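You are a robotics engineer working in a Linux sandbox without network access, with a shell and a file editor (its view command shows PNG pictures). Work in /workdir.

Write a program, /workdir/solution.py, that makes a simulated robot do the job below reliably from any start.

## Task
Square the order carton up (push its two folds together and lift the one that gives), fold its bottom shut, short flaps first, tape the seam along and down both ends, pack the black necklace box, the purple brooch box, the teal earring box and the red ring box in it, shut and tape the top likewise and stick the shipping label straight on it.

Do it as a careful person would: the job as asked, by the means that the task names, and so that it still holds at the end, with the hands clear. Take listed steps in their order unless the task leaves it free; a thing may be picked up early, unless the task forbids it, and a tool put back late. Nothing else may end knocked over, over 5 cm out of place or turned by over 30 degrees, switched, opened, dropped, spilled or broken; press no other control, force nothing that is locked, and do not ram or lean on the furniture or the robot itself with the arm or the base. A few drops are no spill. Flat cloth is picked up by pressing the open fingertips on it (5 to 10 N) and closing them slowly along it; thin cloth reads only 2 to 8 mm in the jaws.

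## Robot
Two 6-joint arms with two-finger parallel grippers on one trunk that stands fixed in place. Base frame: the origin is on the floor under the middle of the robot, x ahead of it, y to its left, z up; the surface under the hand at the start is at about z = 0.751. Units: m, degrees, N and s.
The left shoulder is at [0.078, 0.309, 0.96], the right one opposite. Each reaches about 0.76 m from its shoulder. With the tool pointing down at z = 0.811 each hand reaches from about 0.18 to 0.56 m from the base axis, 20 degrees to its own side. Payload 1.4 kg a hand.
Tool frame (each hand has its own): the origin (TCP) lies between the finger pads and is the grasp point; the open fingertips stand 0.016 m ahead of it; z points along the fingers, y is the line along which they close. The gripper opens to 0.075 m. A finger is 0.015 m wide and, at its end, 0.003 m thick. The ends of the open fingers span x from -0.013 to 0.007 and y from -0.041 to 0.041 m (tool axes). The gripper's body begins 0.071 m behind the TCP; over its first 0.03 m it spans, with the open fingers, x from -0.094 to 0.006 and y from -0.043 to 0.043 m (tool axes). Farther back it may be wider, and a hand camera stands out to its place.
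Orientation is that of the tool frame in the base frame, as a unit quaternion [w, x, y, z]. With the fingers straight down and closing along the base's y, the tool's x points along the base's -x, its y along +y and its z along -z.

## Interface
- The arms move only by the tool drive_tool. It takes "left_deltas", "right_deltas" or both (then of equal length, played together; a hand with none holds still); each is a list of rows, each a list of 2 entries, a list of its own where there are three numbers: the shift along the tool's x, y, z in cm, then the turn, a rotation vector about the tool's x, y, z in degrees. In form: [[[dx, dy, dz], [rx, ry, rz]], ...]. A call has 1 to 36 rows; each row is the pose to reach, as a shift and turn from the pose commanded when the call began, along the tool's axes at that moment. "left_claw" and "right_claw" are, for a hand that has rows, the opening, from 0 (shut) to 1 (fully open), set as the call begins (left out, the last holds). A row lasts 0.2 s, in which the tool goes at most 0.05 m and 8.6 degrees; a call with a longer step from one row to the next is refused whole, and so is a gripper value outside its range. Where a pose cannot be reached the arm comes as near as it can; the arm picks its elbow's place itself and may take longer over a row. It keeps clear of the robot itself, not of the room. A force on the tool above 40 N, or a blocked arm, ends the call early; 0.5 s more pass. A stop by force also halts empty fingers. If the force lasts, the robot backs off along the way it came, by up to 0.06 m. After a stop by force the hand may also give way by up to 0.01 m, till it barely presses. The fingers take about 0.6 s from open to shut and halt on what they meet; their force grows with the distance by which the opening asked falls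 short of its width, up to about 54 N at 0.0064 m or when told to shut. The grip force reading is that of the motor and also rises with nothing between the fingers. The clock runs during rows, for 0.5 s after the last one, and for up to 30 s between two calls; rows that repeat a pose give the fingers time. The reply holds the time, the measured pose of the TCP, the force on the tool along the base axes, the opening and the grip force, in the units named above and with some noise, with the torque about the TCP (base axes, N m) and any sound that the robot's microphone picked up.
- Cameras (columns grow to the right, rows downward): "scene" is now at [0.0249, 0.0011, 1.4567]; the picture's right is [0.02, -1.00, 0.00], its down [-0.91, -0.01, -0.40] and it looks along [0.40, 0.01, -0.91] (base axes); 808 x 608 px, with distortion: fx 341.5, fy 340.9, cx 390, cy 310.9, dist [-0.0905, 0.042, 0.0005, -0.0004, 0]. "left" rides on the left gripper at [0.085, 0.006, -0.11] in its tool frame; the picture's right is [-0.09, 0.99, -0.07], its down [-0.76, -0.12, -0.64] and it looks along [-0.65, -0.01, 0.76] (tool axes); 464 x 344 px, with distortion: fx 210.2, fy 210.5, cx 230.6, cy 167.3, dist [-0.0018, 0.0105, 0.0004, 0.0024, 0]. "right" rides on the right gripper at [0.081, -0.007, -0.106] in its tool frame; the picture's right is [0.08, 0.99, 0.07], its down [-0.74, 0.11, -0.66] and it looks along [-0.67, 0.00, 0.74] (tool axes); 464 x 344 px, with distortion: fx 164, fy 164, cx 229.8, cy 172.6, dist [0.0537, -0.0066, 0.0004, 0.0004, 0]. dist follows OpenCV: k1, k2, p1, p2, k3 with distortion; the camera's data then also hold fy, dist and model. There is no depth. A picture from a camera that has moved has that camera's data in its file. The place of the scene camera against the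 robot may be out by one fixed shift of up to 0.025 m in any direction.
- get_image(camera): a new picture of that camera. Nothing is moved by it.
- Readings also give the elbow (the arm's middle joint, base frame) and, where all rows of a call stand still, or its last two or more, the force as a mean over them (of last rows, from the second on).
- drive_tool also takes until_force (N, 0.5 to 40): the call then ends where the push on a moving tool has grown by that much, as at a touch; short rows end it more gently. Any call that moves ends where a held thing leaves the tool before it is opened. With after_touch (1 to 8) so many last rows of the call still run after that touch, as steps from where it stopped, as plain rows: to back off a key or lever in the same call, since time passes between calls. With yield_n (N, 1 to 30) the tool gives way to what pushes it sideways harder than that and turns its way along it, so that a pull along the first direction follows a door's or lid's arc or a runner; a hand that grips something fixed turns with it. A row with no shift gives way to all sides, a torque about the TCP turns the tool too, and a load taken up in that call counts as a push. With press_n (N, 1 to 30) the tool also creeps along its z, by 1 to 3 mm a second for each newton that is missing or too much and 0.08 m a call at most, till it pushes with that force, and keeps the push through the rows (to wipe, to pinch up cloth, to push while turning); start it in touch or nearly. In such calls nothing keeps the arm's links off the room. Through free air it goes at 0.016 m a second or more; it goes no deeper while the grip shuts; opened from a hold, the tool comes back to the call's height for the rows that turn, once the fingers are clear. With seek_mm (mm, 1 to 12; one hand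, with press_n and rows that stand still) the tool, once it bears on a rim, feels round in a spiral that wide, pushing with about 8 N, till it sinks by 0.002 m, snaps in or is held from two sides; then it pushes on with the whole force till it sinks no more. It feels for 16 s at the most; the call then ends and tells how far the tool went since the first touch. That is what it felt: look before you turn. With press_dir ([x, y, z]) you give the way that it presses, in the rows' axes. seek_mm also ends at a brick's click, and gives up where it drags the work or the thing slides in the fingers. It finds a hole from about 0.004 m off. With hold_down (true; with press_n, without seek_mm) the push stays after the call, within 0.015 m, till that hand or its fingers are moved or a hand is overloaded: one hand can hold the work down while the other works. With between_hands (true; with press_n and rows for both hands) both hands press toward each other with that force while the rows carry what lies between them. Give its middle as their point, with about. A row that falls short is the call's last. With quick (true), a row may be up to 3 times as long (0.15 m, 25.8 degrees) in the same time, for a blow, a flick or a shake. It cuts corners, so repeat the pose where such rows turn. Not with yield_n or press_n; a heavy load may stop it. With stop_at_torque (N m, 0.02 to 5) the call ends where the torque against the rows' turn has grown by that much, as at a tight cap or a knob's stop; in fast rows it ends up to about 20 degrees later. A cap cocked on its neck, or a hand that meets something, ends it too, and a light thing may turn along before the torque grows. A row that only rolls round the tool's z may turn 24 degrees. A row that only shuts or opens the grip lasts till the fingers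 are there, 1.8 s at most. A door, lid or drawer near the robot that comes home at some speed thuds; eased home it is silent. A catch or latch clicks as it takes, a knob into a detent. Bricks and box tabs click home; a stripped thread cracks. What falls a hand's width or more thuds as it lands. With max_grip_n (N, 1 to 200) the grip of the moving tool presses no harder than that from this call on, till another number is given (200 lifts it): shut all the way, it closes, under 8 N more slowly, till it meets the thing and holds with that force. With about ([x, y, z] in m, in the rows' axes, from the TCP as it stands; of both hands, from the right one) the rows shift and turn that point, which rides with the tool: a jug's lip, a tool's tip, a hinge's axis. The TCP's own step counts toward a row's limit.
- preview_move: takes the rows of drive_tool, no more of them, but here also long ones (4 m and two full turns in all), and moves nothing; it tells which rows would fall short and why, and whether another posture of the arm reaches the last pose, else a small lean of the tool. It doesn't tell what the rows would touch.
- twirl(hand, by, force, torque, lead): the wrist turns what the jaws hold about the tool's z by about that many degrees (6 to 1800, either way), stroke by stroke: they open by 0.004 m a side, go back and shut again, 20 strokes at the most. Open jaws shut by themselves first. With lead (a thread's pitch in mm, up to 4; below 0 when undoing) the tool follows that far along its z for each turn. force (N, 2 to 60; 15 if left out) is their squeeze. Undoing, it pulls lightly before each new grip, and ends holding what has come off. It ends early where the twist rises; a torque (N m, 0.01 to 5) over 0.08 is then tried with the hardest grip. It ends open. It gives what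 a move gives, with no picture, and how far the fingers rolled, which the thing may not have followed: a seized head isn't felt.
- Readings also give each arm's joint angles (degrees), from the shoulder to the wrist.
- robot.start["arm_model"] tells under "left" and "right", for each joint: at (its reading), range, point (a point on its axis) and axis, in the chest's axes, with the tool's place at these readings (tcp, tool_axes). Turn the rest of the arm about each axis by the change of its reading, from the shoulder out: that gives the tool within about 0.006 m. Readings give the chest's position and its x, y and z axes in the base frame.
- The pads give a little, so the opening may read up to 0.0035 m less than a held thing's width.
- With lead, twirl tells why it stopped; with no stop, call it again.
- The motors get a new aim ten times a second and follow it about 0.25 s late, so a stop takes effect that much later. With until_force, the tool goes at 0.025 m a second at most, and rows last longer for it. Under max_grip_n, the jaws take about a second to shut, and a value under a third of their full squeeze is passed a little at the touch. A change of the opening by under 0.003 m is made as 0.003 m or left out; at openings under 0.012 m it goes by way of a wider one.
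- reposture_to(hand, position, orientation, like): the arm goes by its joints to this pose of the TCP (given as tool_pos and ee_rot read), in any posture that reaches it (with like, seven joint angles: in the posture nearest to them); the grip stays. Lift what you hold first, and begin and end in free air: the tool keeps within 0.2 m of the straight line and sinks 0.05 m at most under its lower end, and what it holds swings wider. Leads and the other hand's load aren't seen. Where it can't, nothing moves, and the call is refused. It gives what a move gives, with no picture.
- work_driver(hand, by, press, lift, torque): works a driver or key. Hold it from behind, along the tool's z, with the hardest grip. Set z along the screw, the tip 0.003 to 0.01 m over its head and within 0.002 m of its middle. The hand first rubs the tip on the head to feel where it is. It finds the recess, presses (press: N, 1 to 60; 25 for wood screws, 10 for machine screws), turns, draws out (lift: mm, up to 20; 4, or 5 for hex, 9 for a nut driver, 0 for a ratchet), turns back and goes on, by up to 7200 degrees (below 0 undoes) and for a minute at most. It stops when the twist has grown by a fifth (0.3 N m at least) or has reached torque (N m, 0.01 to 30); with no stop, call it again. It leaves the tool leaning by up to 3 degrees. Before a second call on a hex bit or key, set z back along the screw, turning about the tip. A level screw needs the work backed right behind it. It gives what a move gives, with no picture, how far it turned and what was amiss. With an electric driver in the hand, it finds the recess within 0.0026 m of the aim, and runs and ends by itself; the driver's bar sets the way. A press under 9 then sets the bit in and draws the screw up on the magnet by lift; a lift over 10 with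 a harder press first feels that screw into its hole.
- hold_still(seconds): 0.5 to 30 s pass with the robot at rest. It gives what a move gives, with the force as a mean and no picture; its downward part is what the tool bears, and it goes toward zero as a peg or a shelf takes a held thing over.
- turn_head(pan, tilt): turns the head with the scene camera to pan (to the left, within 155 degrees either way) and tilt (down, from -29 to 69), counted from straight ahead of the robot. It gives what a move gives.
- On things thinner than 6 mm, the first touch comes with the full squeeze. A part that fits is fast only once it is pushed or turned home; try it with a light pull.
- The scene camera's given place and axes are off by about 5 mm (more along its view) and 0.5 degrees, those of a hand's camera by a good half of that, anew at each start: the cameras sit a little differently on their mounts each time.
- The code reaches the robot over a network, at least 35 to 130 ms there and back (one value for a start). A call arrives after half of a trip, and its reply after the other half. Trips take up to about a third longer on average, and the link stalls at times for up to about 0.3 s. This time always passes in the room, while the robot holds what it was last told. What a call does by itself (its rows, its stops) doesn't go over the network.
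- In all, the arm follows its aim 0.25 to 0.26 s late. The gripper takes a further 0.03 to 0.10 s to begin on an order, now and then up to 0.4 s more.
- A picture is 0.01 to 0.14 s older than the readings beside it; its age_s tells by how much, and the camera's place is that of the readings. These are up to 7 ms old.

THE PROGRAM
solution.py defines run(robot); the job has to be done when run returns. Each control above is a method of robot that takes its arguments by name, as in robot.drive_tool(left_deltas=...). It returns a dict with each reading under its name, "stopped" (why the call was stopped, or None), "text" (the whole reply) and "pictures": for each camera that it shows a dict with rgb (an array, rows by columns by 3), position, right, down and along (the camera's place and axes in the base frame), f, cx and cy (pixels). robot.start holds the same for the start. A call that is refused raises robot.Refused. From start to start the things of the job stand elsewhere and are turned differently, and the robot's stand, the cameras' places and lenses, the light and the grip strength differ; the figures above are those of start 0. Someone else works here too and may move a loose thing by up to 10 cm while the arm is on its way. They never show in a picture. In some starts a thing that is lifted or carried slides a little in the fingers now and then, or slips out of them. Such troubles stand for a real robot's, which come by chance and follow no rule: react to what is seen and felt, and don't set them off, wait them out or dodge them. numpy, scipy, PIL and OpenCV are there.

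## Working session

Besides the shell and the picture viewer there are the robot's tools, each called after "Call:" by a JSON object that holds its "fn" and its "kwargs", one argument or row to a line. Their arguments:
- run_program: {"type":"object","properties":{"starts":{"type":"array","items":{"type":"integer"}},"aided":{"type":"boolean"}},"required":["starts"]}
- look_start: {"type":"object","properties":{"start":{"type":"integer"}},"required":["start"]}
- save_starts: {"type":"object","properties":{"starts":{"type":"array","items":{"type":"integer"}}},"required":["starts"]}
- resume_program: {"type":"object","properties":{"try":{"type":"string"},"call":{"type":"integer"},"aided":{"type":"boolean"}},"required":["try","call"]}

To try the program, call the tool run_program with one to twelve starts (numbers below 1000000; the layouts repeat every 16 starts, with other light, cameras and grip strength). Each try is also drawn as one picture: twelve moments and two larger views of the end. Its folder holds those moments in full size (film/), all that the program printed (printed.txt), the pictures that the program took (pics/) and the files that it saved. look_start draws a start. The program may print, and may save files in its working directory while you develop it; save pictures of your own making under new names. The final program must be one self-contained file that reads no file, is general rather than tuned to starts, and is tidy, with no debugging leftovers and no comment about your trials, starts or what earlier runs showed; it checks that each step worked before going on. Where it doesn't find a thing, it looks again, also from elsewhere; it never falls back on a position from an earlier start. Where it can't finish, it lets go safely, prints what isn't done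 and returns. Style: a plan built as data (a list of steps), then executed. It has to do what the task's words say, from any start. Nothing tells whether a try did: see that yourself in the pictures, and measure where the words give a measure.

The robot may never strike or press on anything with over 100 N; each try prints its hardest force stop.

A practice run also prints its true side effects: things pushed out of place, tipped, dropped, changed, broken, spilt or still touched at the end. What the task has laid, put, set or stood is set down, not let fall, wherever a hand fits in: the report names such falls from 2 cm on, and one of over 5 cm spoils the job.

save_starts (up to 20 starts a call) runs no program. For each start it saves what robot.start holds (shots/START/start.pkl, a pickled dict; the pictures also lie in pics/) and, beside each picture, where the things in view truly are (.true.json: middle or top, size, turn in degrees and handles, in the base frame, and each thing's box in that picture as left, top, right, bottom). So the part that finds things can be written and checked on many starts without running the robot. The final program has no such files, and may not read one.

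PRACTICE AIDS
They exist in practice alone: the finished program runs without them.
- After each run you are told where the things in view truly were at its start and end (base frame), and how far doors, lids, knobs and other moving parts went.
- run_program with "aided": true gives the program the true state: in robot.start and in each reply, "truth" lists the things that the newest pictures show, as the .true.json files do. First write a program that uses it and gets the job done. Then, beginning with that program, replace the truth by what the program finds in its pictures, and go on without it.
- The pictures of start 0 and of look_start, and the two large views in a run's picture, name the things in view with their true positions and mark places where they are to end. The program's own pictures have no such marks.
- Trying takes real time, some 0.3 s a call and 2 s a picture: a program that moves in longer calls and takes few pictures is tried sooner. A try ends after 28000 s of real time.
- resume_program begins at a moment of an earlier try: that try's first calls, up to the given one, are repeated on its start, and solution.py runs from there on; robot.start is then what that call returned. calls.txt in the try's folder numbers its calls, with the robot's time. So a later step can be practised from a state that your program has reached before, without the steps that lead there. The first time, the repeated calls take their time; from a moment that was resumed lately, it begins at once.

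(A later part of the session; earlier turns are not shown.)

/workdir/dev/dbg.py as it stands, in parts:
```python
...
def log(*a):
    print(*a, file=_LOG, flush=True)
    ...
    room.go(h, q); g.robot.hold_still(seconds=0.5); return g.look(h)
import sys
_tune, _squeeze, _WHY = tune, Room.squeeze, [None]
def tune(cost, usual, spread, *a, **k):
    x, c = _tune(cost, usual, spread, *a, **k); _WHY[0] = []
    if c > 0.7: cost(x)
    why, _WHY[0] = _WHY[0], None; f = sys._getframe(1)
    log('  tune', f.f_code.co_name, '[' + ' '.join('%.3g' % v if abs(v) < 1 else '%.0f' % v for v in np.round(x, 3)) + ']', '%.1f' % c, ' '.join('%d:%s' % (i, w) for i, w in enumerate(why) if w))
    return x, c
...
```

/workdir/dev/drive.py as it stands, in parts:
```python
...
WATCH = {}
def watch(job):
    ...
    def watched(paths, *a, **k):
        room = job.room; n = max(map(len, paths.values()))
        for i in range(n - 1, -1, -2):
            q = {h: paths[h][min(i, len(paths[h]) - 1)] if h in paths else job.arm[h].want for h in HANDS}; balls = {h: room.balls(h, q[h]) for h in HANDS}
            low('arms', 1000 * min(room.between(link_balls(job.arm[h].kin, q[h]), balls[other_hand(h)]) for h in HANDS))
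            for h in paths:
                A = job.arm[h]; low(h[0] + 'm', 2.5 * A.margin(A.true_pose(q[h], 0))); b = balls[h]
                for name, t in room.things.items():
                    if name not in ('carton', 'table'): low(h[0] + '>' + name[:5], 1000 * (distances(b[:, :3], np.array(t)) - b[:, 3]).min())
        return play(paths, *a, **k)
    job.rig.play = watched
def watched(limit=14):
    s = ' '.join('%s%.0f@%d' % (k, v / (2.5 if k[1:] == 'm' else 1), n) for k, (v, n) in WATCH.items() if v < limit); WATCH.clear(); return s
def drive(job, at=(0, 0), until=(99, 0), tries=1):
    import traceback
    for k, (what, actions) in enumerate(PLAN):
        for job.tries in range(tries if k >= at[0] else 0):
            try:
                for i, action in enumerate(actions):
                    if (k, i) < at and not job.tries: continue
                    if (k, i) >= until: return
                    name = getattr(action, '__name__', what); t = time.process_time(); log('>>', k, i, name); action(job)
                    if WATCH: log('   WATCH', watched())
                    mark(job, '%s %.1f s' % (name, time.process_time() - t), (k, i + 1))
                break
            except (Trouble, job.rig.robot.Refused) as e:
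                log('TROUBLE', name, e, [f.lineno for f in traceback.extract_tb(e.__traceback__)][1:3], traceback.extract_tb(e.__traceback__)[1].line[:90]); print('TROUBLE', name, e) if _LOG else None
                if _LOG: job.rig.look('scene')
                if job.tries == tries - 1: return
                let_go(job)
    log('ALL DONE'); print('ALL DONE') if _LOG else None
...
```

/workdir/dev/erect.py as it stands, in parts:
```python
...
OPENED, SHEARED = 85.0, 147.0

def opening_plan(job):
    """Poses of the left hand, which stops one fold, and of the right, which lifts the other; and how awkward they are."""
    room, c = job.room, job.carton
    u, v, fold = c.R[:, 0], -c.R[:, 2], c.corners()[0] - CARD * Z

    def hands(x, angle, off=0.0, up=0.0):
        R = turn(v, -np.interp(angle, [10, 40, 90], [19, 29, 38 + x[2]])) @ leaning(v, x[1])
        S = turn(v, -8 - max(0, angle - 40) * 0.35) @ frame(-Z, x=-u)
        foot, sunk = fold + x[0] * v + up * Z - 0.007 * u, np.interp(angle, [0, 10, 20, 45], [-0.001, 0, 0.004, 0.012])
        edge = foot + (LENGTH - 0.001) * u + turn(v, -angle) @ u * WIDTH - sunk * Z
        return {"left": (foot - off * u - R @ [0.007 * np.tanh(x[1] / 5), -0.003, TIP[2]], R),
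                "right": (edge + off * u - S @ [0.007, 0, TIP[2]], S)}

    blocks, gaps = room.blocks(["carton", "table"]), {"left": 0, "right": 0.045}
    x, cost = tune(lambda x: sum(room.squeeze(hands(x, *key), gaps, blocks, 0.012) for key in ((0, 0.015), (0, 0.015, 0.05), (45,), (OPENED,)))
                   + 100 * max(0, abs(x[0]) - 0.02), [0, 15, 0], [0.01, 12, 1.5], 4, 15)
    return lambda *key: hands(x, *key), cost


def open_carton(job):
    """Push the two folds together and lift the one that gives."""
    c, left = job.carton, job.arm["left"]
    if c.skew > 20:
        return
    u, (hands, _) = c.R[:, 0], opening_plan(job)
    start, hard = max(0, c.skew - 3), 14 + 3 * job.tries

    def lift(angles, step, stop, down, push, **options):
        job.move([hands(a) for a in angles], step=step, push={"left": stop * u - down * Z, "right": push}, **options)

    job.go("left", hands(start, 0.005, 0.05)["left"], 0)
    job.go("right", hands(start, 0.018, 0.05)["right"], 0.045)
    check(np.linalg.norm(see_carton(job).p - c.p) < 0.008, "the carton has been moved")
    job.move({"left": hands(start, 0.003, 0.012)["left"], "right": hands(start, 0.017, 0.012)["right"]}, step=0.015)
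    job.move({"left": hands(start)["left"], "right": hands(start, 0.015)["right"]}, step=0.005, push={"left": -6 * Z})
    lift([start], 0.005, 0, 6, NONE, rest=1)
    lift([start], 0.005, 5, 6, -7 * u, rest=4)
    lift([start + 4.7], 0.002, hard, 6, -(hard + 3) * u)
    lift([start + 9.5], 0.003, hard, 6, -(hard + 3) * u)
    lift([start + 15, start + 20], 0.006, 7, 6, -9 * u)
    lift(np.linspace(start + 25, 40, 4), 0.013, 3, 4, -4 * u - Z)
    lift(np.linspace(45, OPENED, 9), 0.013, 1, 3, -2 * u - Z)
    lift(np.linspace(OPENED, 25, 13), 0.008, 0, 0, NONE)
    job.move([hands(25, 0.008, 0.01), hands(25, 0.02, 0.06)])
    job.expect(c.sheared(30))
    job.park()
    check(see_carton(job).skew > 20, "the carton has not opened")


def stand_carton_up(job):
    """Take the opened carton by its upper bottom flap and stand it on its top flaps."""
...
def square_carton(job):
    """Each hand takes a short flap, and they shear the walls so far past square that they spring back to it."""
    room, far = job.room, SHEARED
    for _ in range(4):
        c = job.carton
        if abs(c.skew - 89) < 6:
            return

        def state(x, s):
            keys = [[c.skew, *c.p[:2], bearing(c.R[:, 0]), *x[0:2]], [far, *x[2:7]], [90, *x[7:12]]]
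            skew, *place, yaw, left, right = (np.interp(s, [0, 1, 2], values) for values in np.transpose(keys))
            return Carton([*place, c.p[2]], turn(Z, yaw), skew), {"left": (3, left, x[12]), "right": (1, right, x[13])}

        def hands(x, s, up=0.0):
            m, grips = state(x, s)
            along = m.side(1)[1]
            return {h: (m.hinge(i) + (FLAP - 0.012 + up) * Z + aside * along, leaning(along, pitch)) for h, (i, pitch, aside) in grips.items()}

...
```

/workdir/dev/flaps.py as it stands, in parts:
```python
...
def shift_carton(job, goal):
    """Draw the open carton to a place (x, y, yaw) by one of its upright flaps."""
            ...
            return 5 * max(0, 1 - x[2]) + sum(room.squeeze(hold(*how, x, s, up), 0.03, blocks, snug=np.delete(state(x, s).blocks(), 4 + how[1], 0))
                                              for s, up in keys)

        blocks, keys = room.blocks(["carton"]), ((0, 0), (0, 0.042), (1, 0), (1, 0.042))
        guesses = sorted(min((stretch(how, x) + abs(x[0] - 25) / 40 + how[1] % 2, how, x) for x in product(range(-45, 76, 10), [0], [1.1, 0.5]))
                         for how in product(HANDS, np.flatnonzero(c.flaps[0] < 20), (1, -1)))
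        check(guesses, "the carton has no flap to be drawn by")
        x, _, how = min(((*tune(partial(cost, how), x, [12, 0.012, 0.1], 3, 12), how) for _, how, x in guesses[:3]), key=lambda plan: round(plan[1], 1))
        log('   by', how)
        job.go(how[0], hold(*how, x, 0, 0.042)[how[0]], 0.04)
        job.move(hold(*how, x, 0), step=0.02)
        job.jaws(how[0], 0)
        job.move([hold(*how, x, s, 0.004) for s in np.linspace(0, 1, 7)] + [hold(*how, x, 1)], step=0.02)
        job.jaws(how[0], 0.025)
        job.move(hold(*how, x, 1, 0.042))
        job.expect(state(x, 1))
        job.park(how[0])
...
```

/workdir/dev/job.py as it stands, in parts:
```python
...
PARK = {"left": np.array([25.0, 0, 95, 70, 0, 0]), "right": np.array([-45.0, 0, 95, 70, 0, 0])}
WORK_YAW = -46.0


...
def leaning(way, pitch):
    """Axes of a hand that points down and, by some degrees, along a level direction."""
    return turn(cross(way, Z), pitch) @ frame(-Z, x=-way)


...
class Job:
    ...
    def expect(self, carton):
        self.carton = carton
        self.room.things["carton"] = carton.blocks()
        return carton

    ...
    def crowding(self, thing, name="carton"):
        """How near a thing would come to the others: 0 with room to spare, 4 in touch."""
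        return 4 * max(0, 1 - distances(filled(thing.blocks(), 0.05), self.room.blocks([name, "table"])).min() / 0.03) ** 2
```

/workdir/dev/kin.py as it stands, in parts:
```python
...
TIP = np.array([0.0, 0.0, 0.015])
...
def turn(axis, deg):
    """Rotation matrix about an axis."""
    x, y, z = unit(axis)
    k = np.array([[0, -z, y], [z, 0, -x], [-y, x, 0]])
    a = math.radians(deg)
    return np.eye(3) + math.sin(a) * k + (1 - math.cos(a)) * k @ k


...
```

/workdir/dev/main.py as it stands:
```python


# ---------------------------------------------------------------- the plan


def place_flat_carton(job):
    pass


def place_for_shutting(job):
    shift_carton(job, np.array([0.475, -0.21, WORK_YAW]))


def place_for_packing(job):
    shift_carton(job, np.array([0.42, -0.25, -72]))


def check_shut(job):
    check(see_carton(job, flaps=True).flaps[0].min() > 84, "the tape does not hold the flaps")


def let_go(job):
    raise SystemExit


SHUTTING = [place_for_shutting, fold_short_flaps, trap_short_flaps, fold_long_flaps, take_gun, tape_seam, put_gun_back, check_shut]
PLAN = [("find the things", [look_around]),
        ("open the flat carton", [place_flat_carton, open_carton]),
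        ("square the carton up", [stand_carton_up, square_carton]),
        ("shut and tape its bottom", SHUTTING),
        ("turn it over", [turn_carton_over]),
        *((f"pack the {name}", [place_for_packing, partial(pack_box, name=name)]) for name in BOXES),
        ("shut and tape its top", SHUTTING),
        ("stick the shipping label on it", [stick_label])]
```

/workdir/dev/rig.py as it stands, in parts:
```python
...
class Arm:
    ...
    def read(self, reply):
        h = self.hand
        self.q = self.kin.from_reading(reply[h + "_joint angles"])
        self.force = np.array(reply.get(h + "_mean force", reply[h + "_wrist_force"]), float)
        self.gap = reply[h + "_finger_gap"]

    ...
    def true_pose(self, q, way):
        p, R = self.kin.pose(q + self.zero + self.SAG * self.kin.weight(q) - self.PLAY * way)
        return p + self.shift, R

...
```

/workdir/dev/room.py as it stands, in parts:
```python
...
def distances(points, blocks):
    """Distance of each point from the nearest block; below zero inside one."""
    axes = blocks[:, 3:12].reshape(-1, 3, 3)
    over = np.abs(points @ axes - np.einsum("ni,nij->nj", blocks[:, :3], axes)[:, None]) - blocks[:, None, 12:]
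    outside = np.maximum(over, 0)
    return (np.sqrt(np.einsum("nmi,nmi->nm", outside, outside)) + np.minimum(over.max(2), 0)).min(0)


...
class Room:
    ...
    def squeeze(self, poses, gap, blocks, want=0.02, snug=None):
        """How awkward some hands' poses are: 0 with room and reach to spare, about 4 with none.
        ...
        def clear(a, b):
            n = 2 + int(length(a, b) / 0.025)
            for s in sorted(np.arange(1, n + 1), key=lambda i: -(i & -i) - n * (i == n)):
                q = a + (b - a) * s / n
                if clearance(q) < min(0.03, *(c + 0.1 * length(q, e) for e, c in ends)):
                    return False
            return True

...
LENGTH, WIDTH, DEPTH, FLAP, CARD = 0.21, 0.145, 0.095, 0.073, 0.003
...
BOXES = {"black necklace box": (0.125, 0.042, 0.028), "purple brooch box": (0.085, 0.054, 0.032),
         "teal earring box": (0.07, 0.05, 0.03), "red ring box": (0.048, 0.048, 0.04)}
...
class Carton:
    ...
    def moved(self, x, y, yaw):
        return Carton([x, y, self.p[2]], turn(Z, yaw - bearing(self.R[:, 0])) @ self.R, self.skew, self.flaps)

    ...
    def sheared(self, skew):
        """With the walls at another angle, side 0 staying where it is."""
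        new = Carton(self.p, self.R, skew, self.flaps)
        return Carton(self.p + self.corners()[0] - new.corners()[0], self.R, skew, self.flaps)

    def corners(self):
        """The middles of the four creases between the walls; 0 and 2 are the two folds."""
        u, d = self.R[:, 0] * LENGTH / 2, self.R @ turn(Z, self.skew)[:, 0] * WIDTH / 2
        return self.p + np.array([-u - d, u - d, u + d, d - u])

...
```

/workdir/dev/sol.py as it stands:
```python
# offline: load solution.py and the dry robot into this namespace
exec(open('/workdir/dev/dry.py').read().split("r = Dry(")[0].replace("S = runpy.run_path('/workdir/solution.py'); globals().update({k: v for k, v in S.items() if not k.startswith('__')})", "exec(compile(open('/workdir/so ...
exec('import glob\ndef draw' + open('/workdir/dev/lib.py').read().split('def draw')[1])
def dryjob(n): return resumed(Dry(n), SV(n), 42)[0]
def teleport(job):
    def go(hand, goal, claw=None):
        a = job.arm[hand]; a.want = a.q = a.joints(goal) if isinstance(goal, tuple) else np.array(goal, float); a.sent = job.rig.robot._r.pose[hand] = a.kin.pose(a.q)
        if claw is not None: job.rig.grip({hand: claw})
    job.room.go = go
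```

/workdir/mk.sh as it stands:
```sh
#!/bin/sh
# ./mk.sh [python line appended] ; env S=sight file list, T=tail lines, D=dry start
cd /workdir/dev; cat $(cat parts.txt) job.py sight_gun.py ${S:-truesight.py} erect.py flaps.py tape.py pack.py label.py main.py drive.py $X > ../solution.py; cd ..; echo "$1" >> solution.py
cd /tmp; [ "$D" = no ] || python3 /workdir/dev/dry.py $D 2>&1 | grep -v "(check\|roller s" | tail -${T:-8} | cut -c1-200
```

```bash
cd /workdir && python3 - <<'E'
s=open('dev/main.py').read()
a=s.index("def place_for_shutting"); b=s.index("def check_shut")
s=s[:a]+'''def place_carton(job, usual):
    """Bring the standing carton to a free place near the one where the arms work best."""
    shift_carton(job, tune(lambda x: job.crowding(job.carton.moved(*x)), usual, [0.004, 0.02, 1], 4, 15)[0])


'''+s[b:]
a=s.index("SHUTTING =")
s=s[:a]+'''SHUTTING = [fold_short_flaps, trap_short_flaps, fold_long_flaps, take_gun, tape_seam, put_gun_back, check_shut]
PLAN = [("find the things", [look_around]),
        ("open the flat carton", [place_flat_carton, open_carton]),
        ("square the carton up", [stand_carton_up, square_carton]),
        ("shut and tape its bottom", [partial(place_carton, usual=FOR_THE_BOTTOM), *SHUTTING]),
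        ("turn it over", [turn_carton_over]),
        *((f"pack the {name}", [partial(place_carton, usual=FOR_PACKING), partial(pack_box, name=name)]) for name in BOXES),
        ("shut and tape its top", [partial(place_carton, usual=FOR_THE_TOP), *SHUTTING]),
        ("stick the shipping label on it", [stick_label])]
'''
open('dev/main.py','w').write(s)
s=open('dev/job.py').read()
s=s.replace("WORK_YAW = -46.0\n","""
# The carton's places (x, y, yaw) at which both arms have the most reach to spare.
FOR_THE_BOTTOM, FOR_PACKING, FOR_THE_TOP = (0.425, -0.2, -48), (0.42, -0.25, -72), (0.458, -0.21, -48)
""")
open('dev/job.py','w').write(s)
s=open('dev/drive.py').read()
s=s.replace("getattr(action, '__name__', what)","getattr(action, 'func', action).__name__")
s=s.replace("if WATCH: log('   WATCH', watched())","if w := watched(): log('   WATCH', w)")
open('dev/drive.py','w').write(s)
E
time T=100 ./mk.sh
```

```text
>> 1 0 place_flat_carton
>> 1 1 open_carton
  tune opening_plan [-0.015 25 -0.375] 0.4 
   WATCH l>purpl12@1346 l>teal 8@1345
>> 2 0 stand_carton_up
  tune stand_carton_up [-0.015 60 28 0.416 -0.199 -48] 0.0 
>> 2 1 square_carton
  tune square_carton [51 30 0.436 -0.169 -144 82 15 0.431 -0.264 -100 67 49 -0.002 0.009] 0.0 
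>> 3 0 place_carton
  tune place_carton [0.425 -0.2 -48] 0.0 
  tune <genexpr> [65 -0.007 1] 0.0 
  tune <genexpr> [25 0 1] 0.0 
  tune <genexpr> [25 0 1] 0.0 
   by ('left', np.int64(0), 1)
>> 3 1 fold_short_flaps
  tune fold_short_flaps [38 0 0 -5 0 0 0] 0.0 
  tune fold_short_flaps [24 40 -63 5 -18 -10 -0.002] 1.0 3:rsnug5@67
>> 3 2 trap_short_flaps
  tune trap_short_flaps [78 -0.079 0.009 18] 0.4 
>> 3 3 fold_long_flaps
  tune fold_long_flaps [45 15 -6 54 54 -4] 0.0 
>> 3 4 take_gun
   WATCH rm4@1665 r>back11@1673 r>gun-3@1668
>> 3 5 tape_seam
  tune tape_seam [45 70 0.03 0] 0.0 
>> 3 6 put_gun_back
   WATCH rm4@1742 r>back7@1740
>> 3 7 check_shut
>> 4 0 turn_carton_over
  tune turn_carton_over [42 54 -16 39 45 -21 38 15 -14 45 18 -15 48 0.018 0.003] 2.7 
>> 5 0 place_carton
  tune place_carton [0.42 -0.25 -72] 0.0 
  tune <genexpr> [25 0 1] 0.0 
  tune <genexpr> [65 -0.007 1] 0.0 
  tune <genexpr> [25 0 1] 0.0 
   by ('right', np.int64(0), 1)
>> 5 1 pack_box
  tune grasp_to_pass [19 -0.039 -10] 150.3 0:lm-37 1:lm-37
  tune grasp_to_pass [-10 0 0] 0.0 
  tune pass_box [0.377 -0.021 157] 0.0 
  packed black necklace box [-439 110 -34] yaw 42 0
   WATCH l>black11@1803 r>black11@1803
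>> 6 0 place_carton
  tune place_carton [0.42 -0.25 -72] 0.0 
>> 6 1 pack_box
  tune grasp_to_pass [30 -0.026 14] 32.6 0:lm-5 1:lm-5
  tune grasp_to_pass [-10 0 0] 0.0 
  tune pass_box [0.38 0 140] 0.0 
  packed purple brooch box [-339 34 -32] yaw 72 0
   WATCH l>purpl10@1803 rm5@1852 r>purpl10@1803
>> 7 0 place_carton
  tune place_carton [0.42 -0.25 -72] 0.0 
>> 7 1 pack_box
  tune grasp_to_pass [-8 0.011 20] 135.4 0:lm-34 1:lm-34
  tune grasp_to_pass [-13 0 0.197] 0.0 
  tune pass_box [0.38 0 140] 0.0 
  packed teal earring box [-319 139 -33] yaw 61 0
   WATCH l>teal 11@1803 r>teal 11@1803
>> 8 0 place_carton
  tune place_carton [0.42 -0.25 -72] 0.0 
>> 8 1 pack_box
  tune grasp_to_pass [-7 0.001 20] 121.1 0:lm-31 1:lm-31
  tune grasp_to_pass [-12 0 -2] 0.0 
  tune grasp_to_pass [-11 0 0.799] 0.0 
  tune grasp_to_pass [-4 -0 -0.322] 0.0 
  tune pass_box [0.38 0 140] 0.0 
  packed red ring box [-409 211 -28] yaw 79 0
   WATCH l>red r11@1803 r>red r11@1803
>> 9 0 place_carton
  tune place_carton [0.458 -0.21 -48] 0.0 
  tune <genexpr> [25 0 1] 0.0 
  tune <genexpr> [55 0 1] 0.0 
  tune <genexpr> [65 -0.007 1] 0.0 
   by ('right', np.int64(0), 1)
>> 9 1 fold_short_flaps
  tune fold_short_flaps [38 0 0 -5 0 0 0] 0.0 
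  tune fold_short_flaps [11 24 -84 -9 -10 -13 -0.024] 0.2 
>> 9 2 trap_short_flaps
  tune trap_short_flaps [77 -0.08 0.003 14] 0.1 
>> 9 3 fold_long_flaps
  tune fold_long_flaps [44 5 -1 52 59 -7] 0.0 
>> 9 4 take_gun
   WATCH rm4@1665 r>back11@1673 r>gun-3@1668
>> 9 5 tape_seam
  tune tape_seam [45 70 0.03 0] 0.0 
>> 9 6 put_gun_back
   WATCH rm4@1742 r>back7@1740
>> 9 7 check_shut
>> 10 0 stick_label
  tune take_label [7 72] 0.0 
  tune stick_label [20 10 0] 0.0 
   WATCH l>label10@1896 l>feede10@1900
ALL DONE
dry ok: 397 calls, 657 s
real	0m43.432s
user	0m42.890s
sys	0m0.623s
```

```bash
cd /workdir && python3 - <<'E'
s=open('dev/dbg.py').read()
s=s.replace("    log('  tune', f.f_code.co_name,","    if c > 0.7 and f.f_code.co_name not in ('grasp_to_pass', '<genexpr>') or VERBOSE: log('  tune', f.f_code.co_name,")
s=s.replace("import sys\n_tune","import sys\nVERBOSE = bool(os.environ.get('V'))\n_tune")
open('dev/dbg.py','w').write(s)
s=open('dev/drive.py').read()
s=s.replace("if name not in ('carton', 'table'):","if name not in ('carton', 'table') and distances(A.true_pose(q[h], 0)[0][None], np.array(t))[0] > 0.012:")
s=s.replace("limit=14","limit=9")
open('dev/drive.py','w').write(s)
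s=open('dev/flaps.py').read()
s=s.replace("log('   by', how)","log('   by', how[0], int(how[1]), how[2], x, '%.1f' % _)")
open('dev/flaps.py','w').write(s)
E
cat > dryall.sh <<'E'
#!/bin/sh
cd /tmp; echo ${1:-$(seq 0 15)} | tr ' ' '\n' | OMP_NUM_THREADS=1 xargs -P2 -I{} sh -c 'python3 /workdir/dev/dry.py {} > /tmp/dry{}.txt 2>&1'
for n in ${1:-$(seq 0 15)}; do echo "== $n"; grep -v "(check\|roller s\|packed\|   by.* 0\.[0-9]$\|dry ok\|ALL DONE" /tmp/dry$n.txt | awk '/^>>/{s=$2"."$3; next}{print s, $0}' | cut -c1-${W:-170}; done
E
chmod +x dryall.sh; D=no ./mk.sh; time ./dryall.sh > /tmp/all.txt; grep -v "3\.[46] \|9\.[46] \|3.1   tune" /tmp/all.txt
```

```text
== 0
1.1   tune opening_plan [0.02 26 -0.12] 20.9 3:rm-10
1.1 TROUBLE open_carton a joint of the right arm would pass its end [1346, 1333] lift(np.linspace(45, OPENED, 9), 0.013, 1, 3, -2 * u - Z)
== 1
1.1   tune opening_plan [-0.026 14 0.265] 1.2 0:r>gun7
1.1    WATCH r>gun7@1339
2.0   tune stand_carton_up [-0.07 67 72 0.474 -0.171 -50] 4.6 0:l>robot0 1:lm7
2.0    WATCH l>robot0@1372
4.0   tune turn_carton_over [43 44 -16 37 24 -17 37 15 -13 38 37 -13 49 0.025 -0.011] 2.1 
7.1    WATCH r>label0@1808 r>feede7@1853
== 2
1.1   tune opening_plan [-0.028 -19 0.796] 456.8 0:lm-24,rm-52 1:lm-24,rm-59 2:lm-21,rm-13 3:lm-18
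1.1 TROUBLE open_carton a joint of the left arm would pass its end [1335, 1167] job.go("left", hands(start, 0.005, 0.05)["left"], 0)
== 3
1.1    WATCH l>teal 8@1346
4.0   tune turn_carton_over [42 54 -16 39 45 -21 38 15 -14 45 18 -15 48 0.018 0.003] 2.7 
== 4
1.1   tune opening_plan [-0.074 31 4] 10.9 0:r>gun-0 3:l>purpl5
1.1    WATCH l>purpl5@1346 r>gun-0@1340
2.1   tune square_carton [42 19 0.38 -0.176 -138 50 26 0.393 -0.242 -94 57 12 -0.006 0.007] 0.8 2:lm8,arms17
4.0   tune turn_carton_over [41 54 -16 38 44 -20 36 15 -14 46 18 -15 47 0.018 -0] 2.8 
9.5    WATCH l>label6@1729
== 5
1.1   tune opening_plan [-0.024 22 -3] 27.9 0:r>gun-16 1:rm6,r>gun2 3:l>purpl4
1.1 TROUBLE open_carton the right arm is too short for a move [1348, 1159] job.move([hands(25, 0.008, 0.01), hands(25, 0.02, 0.06)])
== 6
1.1   tune opening_plan [-0.037 0.38 -2] 3.3 0:r>gun6 3:l>purpl8
1.1    WATCH l>purpl8@1346 r>gun6@1339
4.0   tune turn_carton_over [46 49 -17 38 29 -18 42 10 -17 42 37 -15 48 0.012 -0.01] 5.1 
== 7
3.5    WATCH r>back3@1713
4.0   tune turn_carton_over [42 52 -21 43 48 -23 35 17 -15 50 20 -15 47 0.023 0.01] 2.6 
9.5    WATCH r>back2@1713 l>label4@1729
== 8
1.1   tune opening_plan [0.02 14 0.461] 16.4 3:rm-5
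1.1 TROUBLE open_carton a joint of the right arm would pass its end [1346, 1333] lift(np.linspace(45, OPENED, 9), 0.013, 1, 3, -2 * u - Z)
== 9
1.1   tune opening_plan [0.034 36 2] 114.3 0:rm-4 1:rm-4 2:rm-13 3:rm-30
1.1 TROUBLE open_carton a joint of the right arm would pass its end [1336, 1167] job.go("right", hands(start, 0.018, 0.05)["right"], 0.045)
== 10
1.1   tune opening_plan [-0.013 51 -0.016] 22.4 0:l>teal -2 2:l>teal -3 3:l>teal -8
1.1    WATCH l>teal -8@1346 l>label0@1347 l>feede-5@1346
4.0   tune turn_carton_over [36 47 -23 46 39 -22 45 2 -10 45 48 -13 48 0.034 0.017] 0.9 
10.0    WATCH l>feede8@1901
== 11
1.1   tune opening_plan [0.009 43 6] 272.5 0:lm7,l>feede-12,rm-22 1:lm4,l>label8,rm-22 2:lm-0,rm-29 3:lm-10,rm-41
1.1 TROUBLE open_carton a joint of the right arm would pass its end [1336, 1167] job.go("right", hands(start, 0.018, 0.05)["right"], 0.045)
== 12
1.1   tune opening_plan [0.017 34 0.482] 30.6 0:l>feede1 2:l>feede-5 3:l>feede-12,rm0
1.1    WATCH l>purpl-4@1346 l>teal -6@1346 l>label0@1347 l>feede-12@1346 rm0@1347
3.5    WATCH r>back-13@1713
== 13
1.1   tune opening_plan [0.022 34 0.643] 43.5 0:l>feede3 2:l>feede-2,rm8 3:l>feede-9,rm-11
1.1 TROUBLE open_carton a joint of the right arm would pass its end [1346, 1333] lift(np.linspace(45, OPENED, 9), 0.013, 1, 3, -2 * u - Z)
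== 14
4.0   tune turn_carton_over [37 50 -18 44 28 -20 38 5 -18 37 26 -14 47 0.018 0.015] 3.7 
8.1    WATCH l>red r5@1804
10.0    WATCH l>feede8@1901
== 15
1.1   tune opening_plan [0.001 14 0.215] 1.1 3:rm6
4.0   tune turn_carton_over [41 46 -17 41 37 -18 37 13 -20 47 35 -13 45 0.027 0.003] 1.7 
9.1   tune fold_short_flaps [15 24 -79 -4 -15 -11 -0.02] 1.1 3:rsnug6@72
real	3m8.003s
user	6m7.565s
sys	0m4.632s
```

```bash
cd /workdir && for r in 9 10 11; do d=$(ls -d runs/0$(printf %02d $r)_*); echo "== $d"; awk '/^def run\(robot\)/{p=1} p' $d/solution.py | cut -c1-210 | head -24; done; cut -c1-200 runs/017*/log.txt | head -14
```

```text
== runs/009_start3
def run(robot):
    g, ex = restore(robot, 7, 40); z0 = ex['z0']
    L, Rr = g.arm['left'], g.arm['right']
    g.look('scene')
    tip = np.array([0.007, 0, 0.015]); first = True
    for tl, tr in ((0, 0), (8, -8), (-8, -8), (4, -3)):
        A, u, v = folds(z0); log('TILT', tl, tr)
        RL = turn(v, -tl) @ frame(-Z, x=u); RR = turn(v, tr) @ frame(-Z, x=-u)
        pl = A - RL @ tip; pr = A + 0.355 * u - RR @ tip
        log(L.margin((pl, RL)), Rr.margin((pr, RR)))
        if first:
            g.swing({'left': (pl - 0.012 * u + 0.12 * Z, RL), 'right': (pr + 0.012 * u + 0.12 * Z, RR)}, claws={'left': 0.45, 'right': 0.45}); first = False
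        g.line({'left': (pl - 0.01 * u + 0.012 * Z, RL), 'right': (pr + 0.01 * u + 0.012 * Z, RR)}, step=0.015)
        g.line({'left': (pl - 0.007 * u + 0.0 * Z, RL), 'right': (pr + 0.007 * u + 0.002 * Z, RR)}, step=0.005)
        g.line({'left': (pl - 0.002 * u + 0.0 * Z, RL), 'right': (pr - 0.002 * u + 0.002 * Z, RR)}, step=0.005, rest=2)
        for F in (5, 10, 15, 20):
            g.line({'left': L.aim, 'right': Rr.aim}, rest=4, push={'left': F * 0.8 * u - 6 * Z, 'right': -F * u})
            g.line({'right': (pr - 0.002 * u + 0.012 * Z, RR)}, step=0.003, rest=3)
            if wall() > 5: break
        g.look('scene')
        if wall() > 5: break
        g.line({'right': (pr - 0.002 * u + 0.002 * Z, RR)}, step=0.003)
        g.line({'left': L.aim, 'right': Rr.aim}, rest=8, push={'left': 0 * u, 'right': 0 * u})
        g.line({'left': (pl - 0.015 * u + 0.012 * Z, RL), 'right': (pr + 0.015 * u + 0.012 * Z, RR)}, step=0.015)
== runs/010_start3
def run(robot):
    g, ex = restore(robot, 7, 40); z0 = ex['z0']
    L, Rr = g.arm['left'], g.arm['right']
    g.look('scene')
    tip = np.array([0.007, 0, 0.015]); first = True
    for tl, tr in ((8, -8), (0, 0), (-8, -8), (4, -3)):
        A, u, v = folds(z0); log('TILT', tl, tr)
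        RL = turn(v, -tl - 11) @ frame(-Z, x=-v); RR = turn(v, tr) @ frame(-Z, x=-u)
        pl = A - RL @ [0, -0.003, 0.015]; pr = A + 0.355 * u - RR @ tip
        log(L.margin((pl, RL)), Rr.margin((pr, RR)))
        if first:
            g.swing({'left': (pl - 0.012 * u + 0.12 * Z, RL), 'right': (pr + 0.012 * u + 0.12 * Z, RR)}, claws={'left': 0., 'right': 0.45}); first = False
        g.line({'left': (pl - 0.01 * u + 0.012 * Z, RL), 'right': (pr + 0.01 * u + 0.012 * Z, RR)}, step=0.015)
        g.line({'left': (pl - 0.007 * u + 0.0 * Z, RL), 'right': (pr + 0.007 * u + 0.002 * Z, RR)}, step=0.005)
        g.line({'left': (pl - 0.002 * u + 0.0 * Z, RL), 'right': (pr - 0.002 * u + 0.002 * Z, RR)}, step=0.005, rest=2)
        for F in (5, 10, 15, 20):
            g.line({'left': L.aim, 'right': Rr.aim}, rest=4, push={'left': F * 0.8 * u - 6 * Z, 'right': -F * u})
            g.line({'right': (pr - 0.002 * u + 0.012 * Z, RR)}, step=0.003, rest=3)
            if wall() > 5: break
        g.look('scene')
        if wall() > 5: break
        g.line({'right': (pr - 0.002 * u + 0.002 * Z, RR)}, step=0.003)
        g.line({'left': L.aim, 'right': Rr.aim}, rest=8, push={'left': 0 * u, 'right': 0 * u})
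        g.line({'left': (pl - 0.015 * u + 0.012 * Z, RL), 'right': (pr + 0.015 * u + 0.012 * Z, RR)}, step=0.015)
== runs/011_start3
def run(robot):
    g, ex = restore(robot, 7, 40); z0 = ex['z0']
    L, Rr = g.arm['left'], g.arm['right']
    g.look('scene')
    tip = np.array([0.007, 0, 0.015]); first = True
    for tl, tr in ((8, -8), (0, 0), (-8, -8), (4, -3)):
        A, u, v = folds(z0); log('TILT', tl, tr)
        RL = turn(v, -tl - 11) @ frame(-Z, x=-v); RR = turn(v, tr) @ frame(-Z, x=-u)
        pl = A - RL @ [0, -0.003, 0.015]; pr = A + 0.355 * u - RR @ tip
        log(L.margin((pl, RL)), Rr.margin((pr, RR)))
        if first:
            g.swing({'left': (pl - 0.012 * u + 0.12 * Z, RL), 'right': (pr + 0.012 * u + 0.12 * Z, RR)}, claws={'left': 0., 'right': 0.45}); first = False
        g.line({'left': (pl - 0.01 * u + 0.012 * Z, RL), 'right': (pr + 0.01 * u + 0.012 * Z, RR)}, step=0.015)
        g.line({'left': (pl - 0.007 * u + 0.0 * Z, RL), 'right': (pr + 0.007 * u + 0.002 * Z, RR)}, step=0.005)
        g.line({'left': (pl - 0.002 * u + 0.0 * Z, RL), 'right': (pr - 0.002 * u + 0.002 * Z, RR)}, step=0.005, rest=2)
        for F in (5, 10, 15, 20):
            g.line({'left': L.aim, 'right': Rr.aim}, rest=4, push={'left': F * 0.8 * u - 6 * Z, 'right': -F * u})
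            g.line({'right': (pr - 0.002 * u + 0.012 * Z, RR)}, step=0.003, rest=3)
            if wall() > 5: break
        g.look('scene')
        if wall() > 5: break
        g.line({'right': (pr - 0.002 * u + 0.002 * Z, RR)}, step=0.003)
        g.line({'left': L.aim, 'right': Rr.aim}, rest=8, push={'left': 0 * u, 'right': 0 * u})
        g.line({'left': (pl - 0.015 * u + 0.012 * Z, RL), 'right': (pr + 0.015 * u + 0.012 * Z, RR)}, step=0.015)
PIC 041s label[0.595,0.101,0.82] y-95 t0
#42 t=35 l[456 -7 876] e[0 -3 -1] f[-6 4 -1] g0.0 r[476 -395 878] e[-1 1 -1] f[-9 1 -2] g45.0  gun[0.552,-0.458,0.774] y28 t0 lw=2.0
#43 t=37 l[453 -8 767] e[-2 -1 -1] f[1 0 1] g0.0 r[476 -394 771] e[-1 0 0] f[1 0 2] g45.0  
#44 t=38 l[452 -6 757] e[-5 4 1] f[-7 5 9] g0.0 r[475 -390 759] e[-1 1 -1] f[1 0 2] g45.0  
#45 t=39 r[475 -378 759] e[-1 -2 -1] f[6 -1 -1] g45.0  
#46 t=41 l[450 -7 758] e[-6 3 2] f[-8 9 7] g0.0 r[474 -371 759] e[-1 5 -1] f[6 -7 -1] g45.0  
#47 t=43 l[449 -7 758] e[-7 2 1] f[-8 19 10] g0.0 r[476 -368 775] e[1 8 3] f[2 -15 -1] g45.0  lw=8
#48 t=44 l[449 -7 758] e[-7 2 2] f[-1 14 8] g0.0 r[476 -366 787] e[1 7 4] f[0 -16 0] g45.0  lw=14
#49 t=46 l[449 -8 758] e[-7 2 -1] f[5 4 6] g0.0 r[475 -361 807] e[0 6 2] f[-3 -7 -1] g45.0  lw=22
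#50 t=47 l[450 -5 757] e[-6 2 0] f[6 -1 3] g0.0 r[473 -342 843] e[-1 0 -2] f[-2 -5 -2] g45.0  lw=38
#51 t=50 l[451 -2 756] e[-5 4 1] f[4 1 3] g0.0 r[467 -224 895] e[0 2 1] f[-7 -3 0] g45.0  label[0.597,0.103,0.82] y-100 t2 lw=92
#52 t=56 l[454 -3 756] e[-2 3 1] f[1 1 -1] g0.0 r[473 -362 808] e[-2 0 -1] f[1 0 1] g45.0  label[0.598,0.103,0.82] y-100 t5 lw=33
#53 t=58 l[452 42 875] e[-1 -2 0] f[3 -1 -2] g0.0 r[477 -413 908] e[0 0 -1] f[-7 3 -1] g45.0  label[0.592,0.126,0.82] y-123 t0
#54 t=60 r[333 -462 999] e[1 0 -1] f[4 -1 4] g45.0  
```

```bash
cd /workdir && python3 - <<'E'
s=open('dev/erect.py').read()
a=s.index("def opening_plan"); b=s.index("def open_carton")
s=s[:a]+'''def opening_hands(c, x, angle, off=0.0, up=0.0):
    """The left fingers lean away from their fold and stop the lower layer; the right ones overhang theirs and lift the upper."""
    u, v = c.R[:, 0], -c.R[:, 2]
    R = turn(v, -np.interp(angle, [10, 40, 90], [19, 29, 38])) @ leaning(v, x[1])
    S = turn(v, 3 - max(0, angle - 40) * 0.35) @ leaning(v, x[2])
    foot = c.corners()[0] + x[0] * v + (up - CARD) * Z - 0.007 * u
    edge = foot + (LENGTH + 0.001) * u + turn(v, -angle) @ u * WIDTH - np.interp(angle, [0, 10, 20, 45], [-0.001, 0, 0.004, 0.012]) * Z
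    return {"left": (foot - off * u - R @ [0.007 * np.tanh(x[1] / 5), -0.003, TIP[2]], R),
            "right": (edge + off * u - S @ [0.007 * np.tanh(x[2] / 5), 0.003, TIP[2]], S)}


def opening_cost(job, c, x, want=0.012):
    blocks = job.room.blocks(["carton", "table"])
    return (sum(job.room.squeeze(opening_hands(c, x, *key), 0, blocks, want) for key in ((0, 0.015), (25, 0.015, 0.03), (45,), (OPENED,)))
            + 100 * max(0, abs(x[0]) - 0.02) + max(0, max(x[1:]) - 35) / 3)


def opening_plan(job):
    """Where along the folds to push and how to pitch the hands, and how awkward that is."""
    return tune(partial(opening_cost, job, job.carton), [0, 15, 10], [0.01, 12, 12], 4, 15)


'''+s[b:]
s=s.replace("u, (hands, _) = c.R[:, 0], opening_plan(job)","u, hands = c.R[:, 0], partial(opening_hands, c, opening_plan(job)[0])")
s=s.replace('''["right"], 0.045)''','''["right"], 0)''').replace("hands(25, 0.02, 0.06)","hands(25, 0.015, 0.03)").replace('c, left = job.carton, job.arm["left"]','c = job.carton')
open('dev/erect.py','w').write(s)
E
cat > /tmp/grid2.py <<'E'
exec(open('/workdir/dev/sol.py').read())
out=[]; VERBOSE=True
def log(*a):
    if a[0]=='  tune': out.append(a[3]); P.append(a[2])
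def check(*a): pass
for y in eval(sys.argv[1]):
  print('y',y)
  for x in (.38,.41,.44,.47,.5):
    row=[]
    for yaw in (-130,-115,-100,-85,-70,-55):
        job=dryjob(3); teleport(job); out.clear(); P=[]
        job.room.things={k:v for k,v in job.room.things.items() if k in('table','robot')}
        job.expect(job.carton.moved(x,y,yaw)); opening_plan(job); job.expect(job.carton.sheared(31))
        try: stand_carton_up(job)
        except Trouble: pass
        row.append('%4s/%4s %-7s'%(*out[:2],' '.join(P[1].split()[1:3])))
    print(x,' | '.join(row),flush=True)
E
D=no ./mk.sh; cd /tmp; (time python3 /tmp/grid2.py "[-.28]" > g1.txt 2>&1 &  python3 /tmp/grid2.py "[-.14]" > g2.txt 2>&1; wait); cat g1.txt g2.txt
```

```text
y -0.28
0.38  0.0/ 0.0 54 14   |  0.0/ 0.0 59 28   |  0.0/ 2.1 64 34   |  0.0/ 6.3 76 28   |  0.0/35.9 46 -8   |  0.0/31.0 47 2   
0.41  0.1/ 0.0 53 11   |  0.0/ 0.0 60 16   |  0.0/ 0.1 62 35   |  0.0/ 0.0 76 31   |  0.0/ 3.1 70 39   |  0.0/32.5 47 12  
0.44  1.4/ 0.0 50 10   |  0.0/ 0.0 54 12   |  0.0/ 0.0 60 27   |  0.0/ 0.0 62 34   |  0.0/ 0.3 72 31   |  0.0/34.4 51 11  
0.47  3.9/ 0.0 47 10   |  0.0/ 0.0 51 12   |  0.0/ 0.0 58 11   |  0.0/ 0.0 55 28   |  0.0/ 0.0 65 26   |  0.0/ 0.5 77 27  
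0.5  6.0/ 0.0 48 13   |  0.0/ 0.0 52 13   |  0.0/ 0.0 52 9    |  0.0/ 0.0 56 16   |  0.0/ 0.1 64 18   |  0.0/ 0.4 76 21  
y -0.14
0.38  0.1/ 0.8 48 23   |  0.0/ 0.0 61 29   |  0.0/32.2 43 9    |  0.0/26.9 39 9    |  0.0/ 2.3 78 44   |  0.0/17.7 76 29  
0.41  0.0/ 0.5 51 18   |  0.0/ 0.0 60 24   |  0.0/ 0.1 73 26   |  0.0/31.7 56 8    |  0.0/ 0.3 54 48   |  0.0/ 0.1 62 39  
0.44  0.0/ 0.3 51 16   |  0.0/ 0.0 51 23   |  0.0/ 0.0 68 24   |  0.0/ 0.0 67 30   |  0.0/ 0.0 65 35   |  0.0/ 0.0 59 29  
0.47  0.6/ 0.3 52 11   |  0.0/ 0.0 52 21   |  0.0/ 0.0 58 23   |  0.0/ 0.0 50 32   |  0.0/ 0.0 57 30   |  0.0/ 0.0 53 29  
0.5  2.1/ 0.2 50 10   |  0.0/ 0.1 46 19   |  0.0/ 0.0 54 19   |  0.0/ 0.0 55 24   |  0.0/ 0.0 54 25   |  0.0/ 0.1 55 16  
real	0m28.095s
user	0m27.816s
sys	0m0.068s
```

```bash
cd /workdir && cut -c1-220 dev/exp14.py | head -30; cut -c1-220 runs/020*/log.txt | head -16
```

```text
def stand_up(g, room, c, place, yaw):
    L = g.arm['left']; z0 = room.level
    def local(x):
        s, b, pitch = x[:3]
        p = c.R.T @ (c.hinge(2) - c.p) + [s, 0, FLAP - 0.012]
        R = frame(turn(Y, -b) @ -Z, x=-X)
        return p, R, R @ turn(X, -pitch * np.sign(R[1, 1]) * -1)
    def ends(x):
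        p, R, Rp = local(x); end = Carton([x[3], x[4], z0 + DEPTH / 2 + FLAP], turn(Z, x[5]), c.skew)
        grasp = c.p + c.R @ p, c.R @ Rp
        return (grasp[0] - 0.045 * c.R @ R[:, 2], grasp[1]), grasp, (end.p + end.R @ p, end.R @ R), end
    blocks = room.blocks(['carton']); rest = room.blocks(['carton', 'table'])
    def cost(x):
        a, b, e, end = ends(x)
        return (sum(room.squeeze({'left': p}, 0.035, blocks) for p in (a, b, e, (e[0] + 0.04 * Z, e[1])))
                + 4 * max(0, 1 - distances(filled(end.blocks()[8:], 0.05), rest).min() / 0.04) ** 2)
    x, k = tune(cost, [-0.01, 35, 12, *place, yaw], [0.02, 8, 8, 0.03, 0.03, 15]); log('stand', x, k)
    a, b, e, end = ends(x); log('tool z', b[1][:, 2], L.joints(b), L.joints(e))
    room.go('left', a, 0.45)
    g.line({'left': b}, step=0.012); g.line({'left': (b[0] + 0.012 * Z, b[1])}, step=0.004, claws={'left': 0})
    g.look('scene')
    g.line({'left': [(b[0] + 0.15 * Z, blend(b, e, 0.3)[1]), (e[0] + 0.04 * Z, e[1])]})
    g.line({'left': e}, step=0.01); g.grip({'left': 0.4})
    g.line({'left': (e[0] - 0.05 * e[1][:, 2], e[1])})
    return end

def set_walls(g, room, c, top):
    u = c.R[:, 0]; A, _, C, _ = c.corners(); ang0 = math.degrees(math.atan2(*(C - A)[1::-1]))
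    def state(th, ang):
stand [ -0.001  61.468  25.683   0.436  -0.19  -44.605] 0.038746733595378835
tool z [ 0.469 -0.77  -0.433] [-67.816  51.953  99.295 -39.404   6.964  86.125] [-49.43   49.16   54.778  10.467   2.923  -2.18 ]
#56 t=67 l[334 -202 827] e[-1 -1 0] f[-1 -1 1] g34.0  C[0.465,-0.115,0.746] y-87 t0 label[0.592,0.126,0.82] y-123 t0 lw=33
#57 t=69 l[357 -239 826] e[-2 0 -1] f[-4 6 4] g34.0  
#58 t=70 l[358 -240 837] e[-1 -1 -2] f[2 -7 -4] g2.0  C[0.47,-0.097,0.8] y-94 t23 kbf=-4 lw=27 rtf=1.5
PIC 059s 
#60 t=74 l[505 -201 1002] e[-2 1 -10] f[-9 10 -5] g2.0  C[0.367,-0.19,0.88] y-45 t87 kbf=-2.3 lw=38 rtf=1.3
#61 t=75 l[507 -202 980] e[0 0 8] f[7 -9 6] g2.0  C[0.364,-0.192,0.87] y-45 t93 kbf=3.3 lw=37 rbf=-1.4
#62 t=76 l[505 -202 976] e[-1 0 4] f[4 -5 2] g30.0  C[0.362,-0.204,0.865] y-44 t90 kbf=1 lw=38
#63 t=77 l[477 -169 996] e[1 2 0] f[7 -7 3] g30.0  ltf=-1
29.741109371185303
PIC 064s 
CHECKPOINT standing 64
walls [-26.965  17.61    0.005 -89.757  45.639   0.025] 25.915749915327357
33.70774579048157
```

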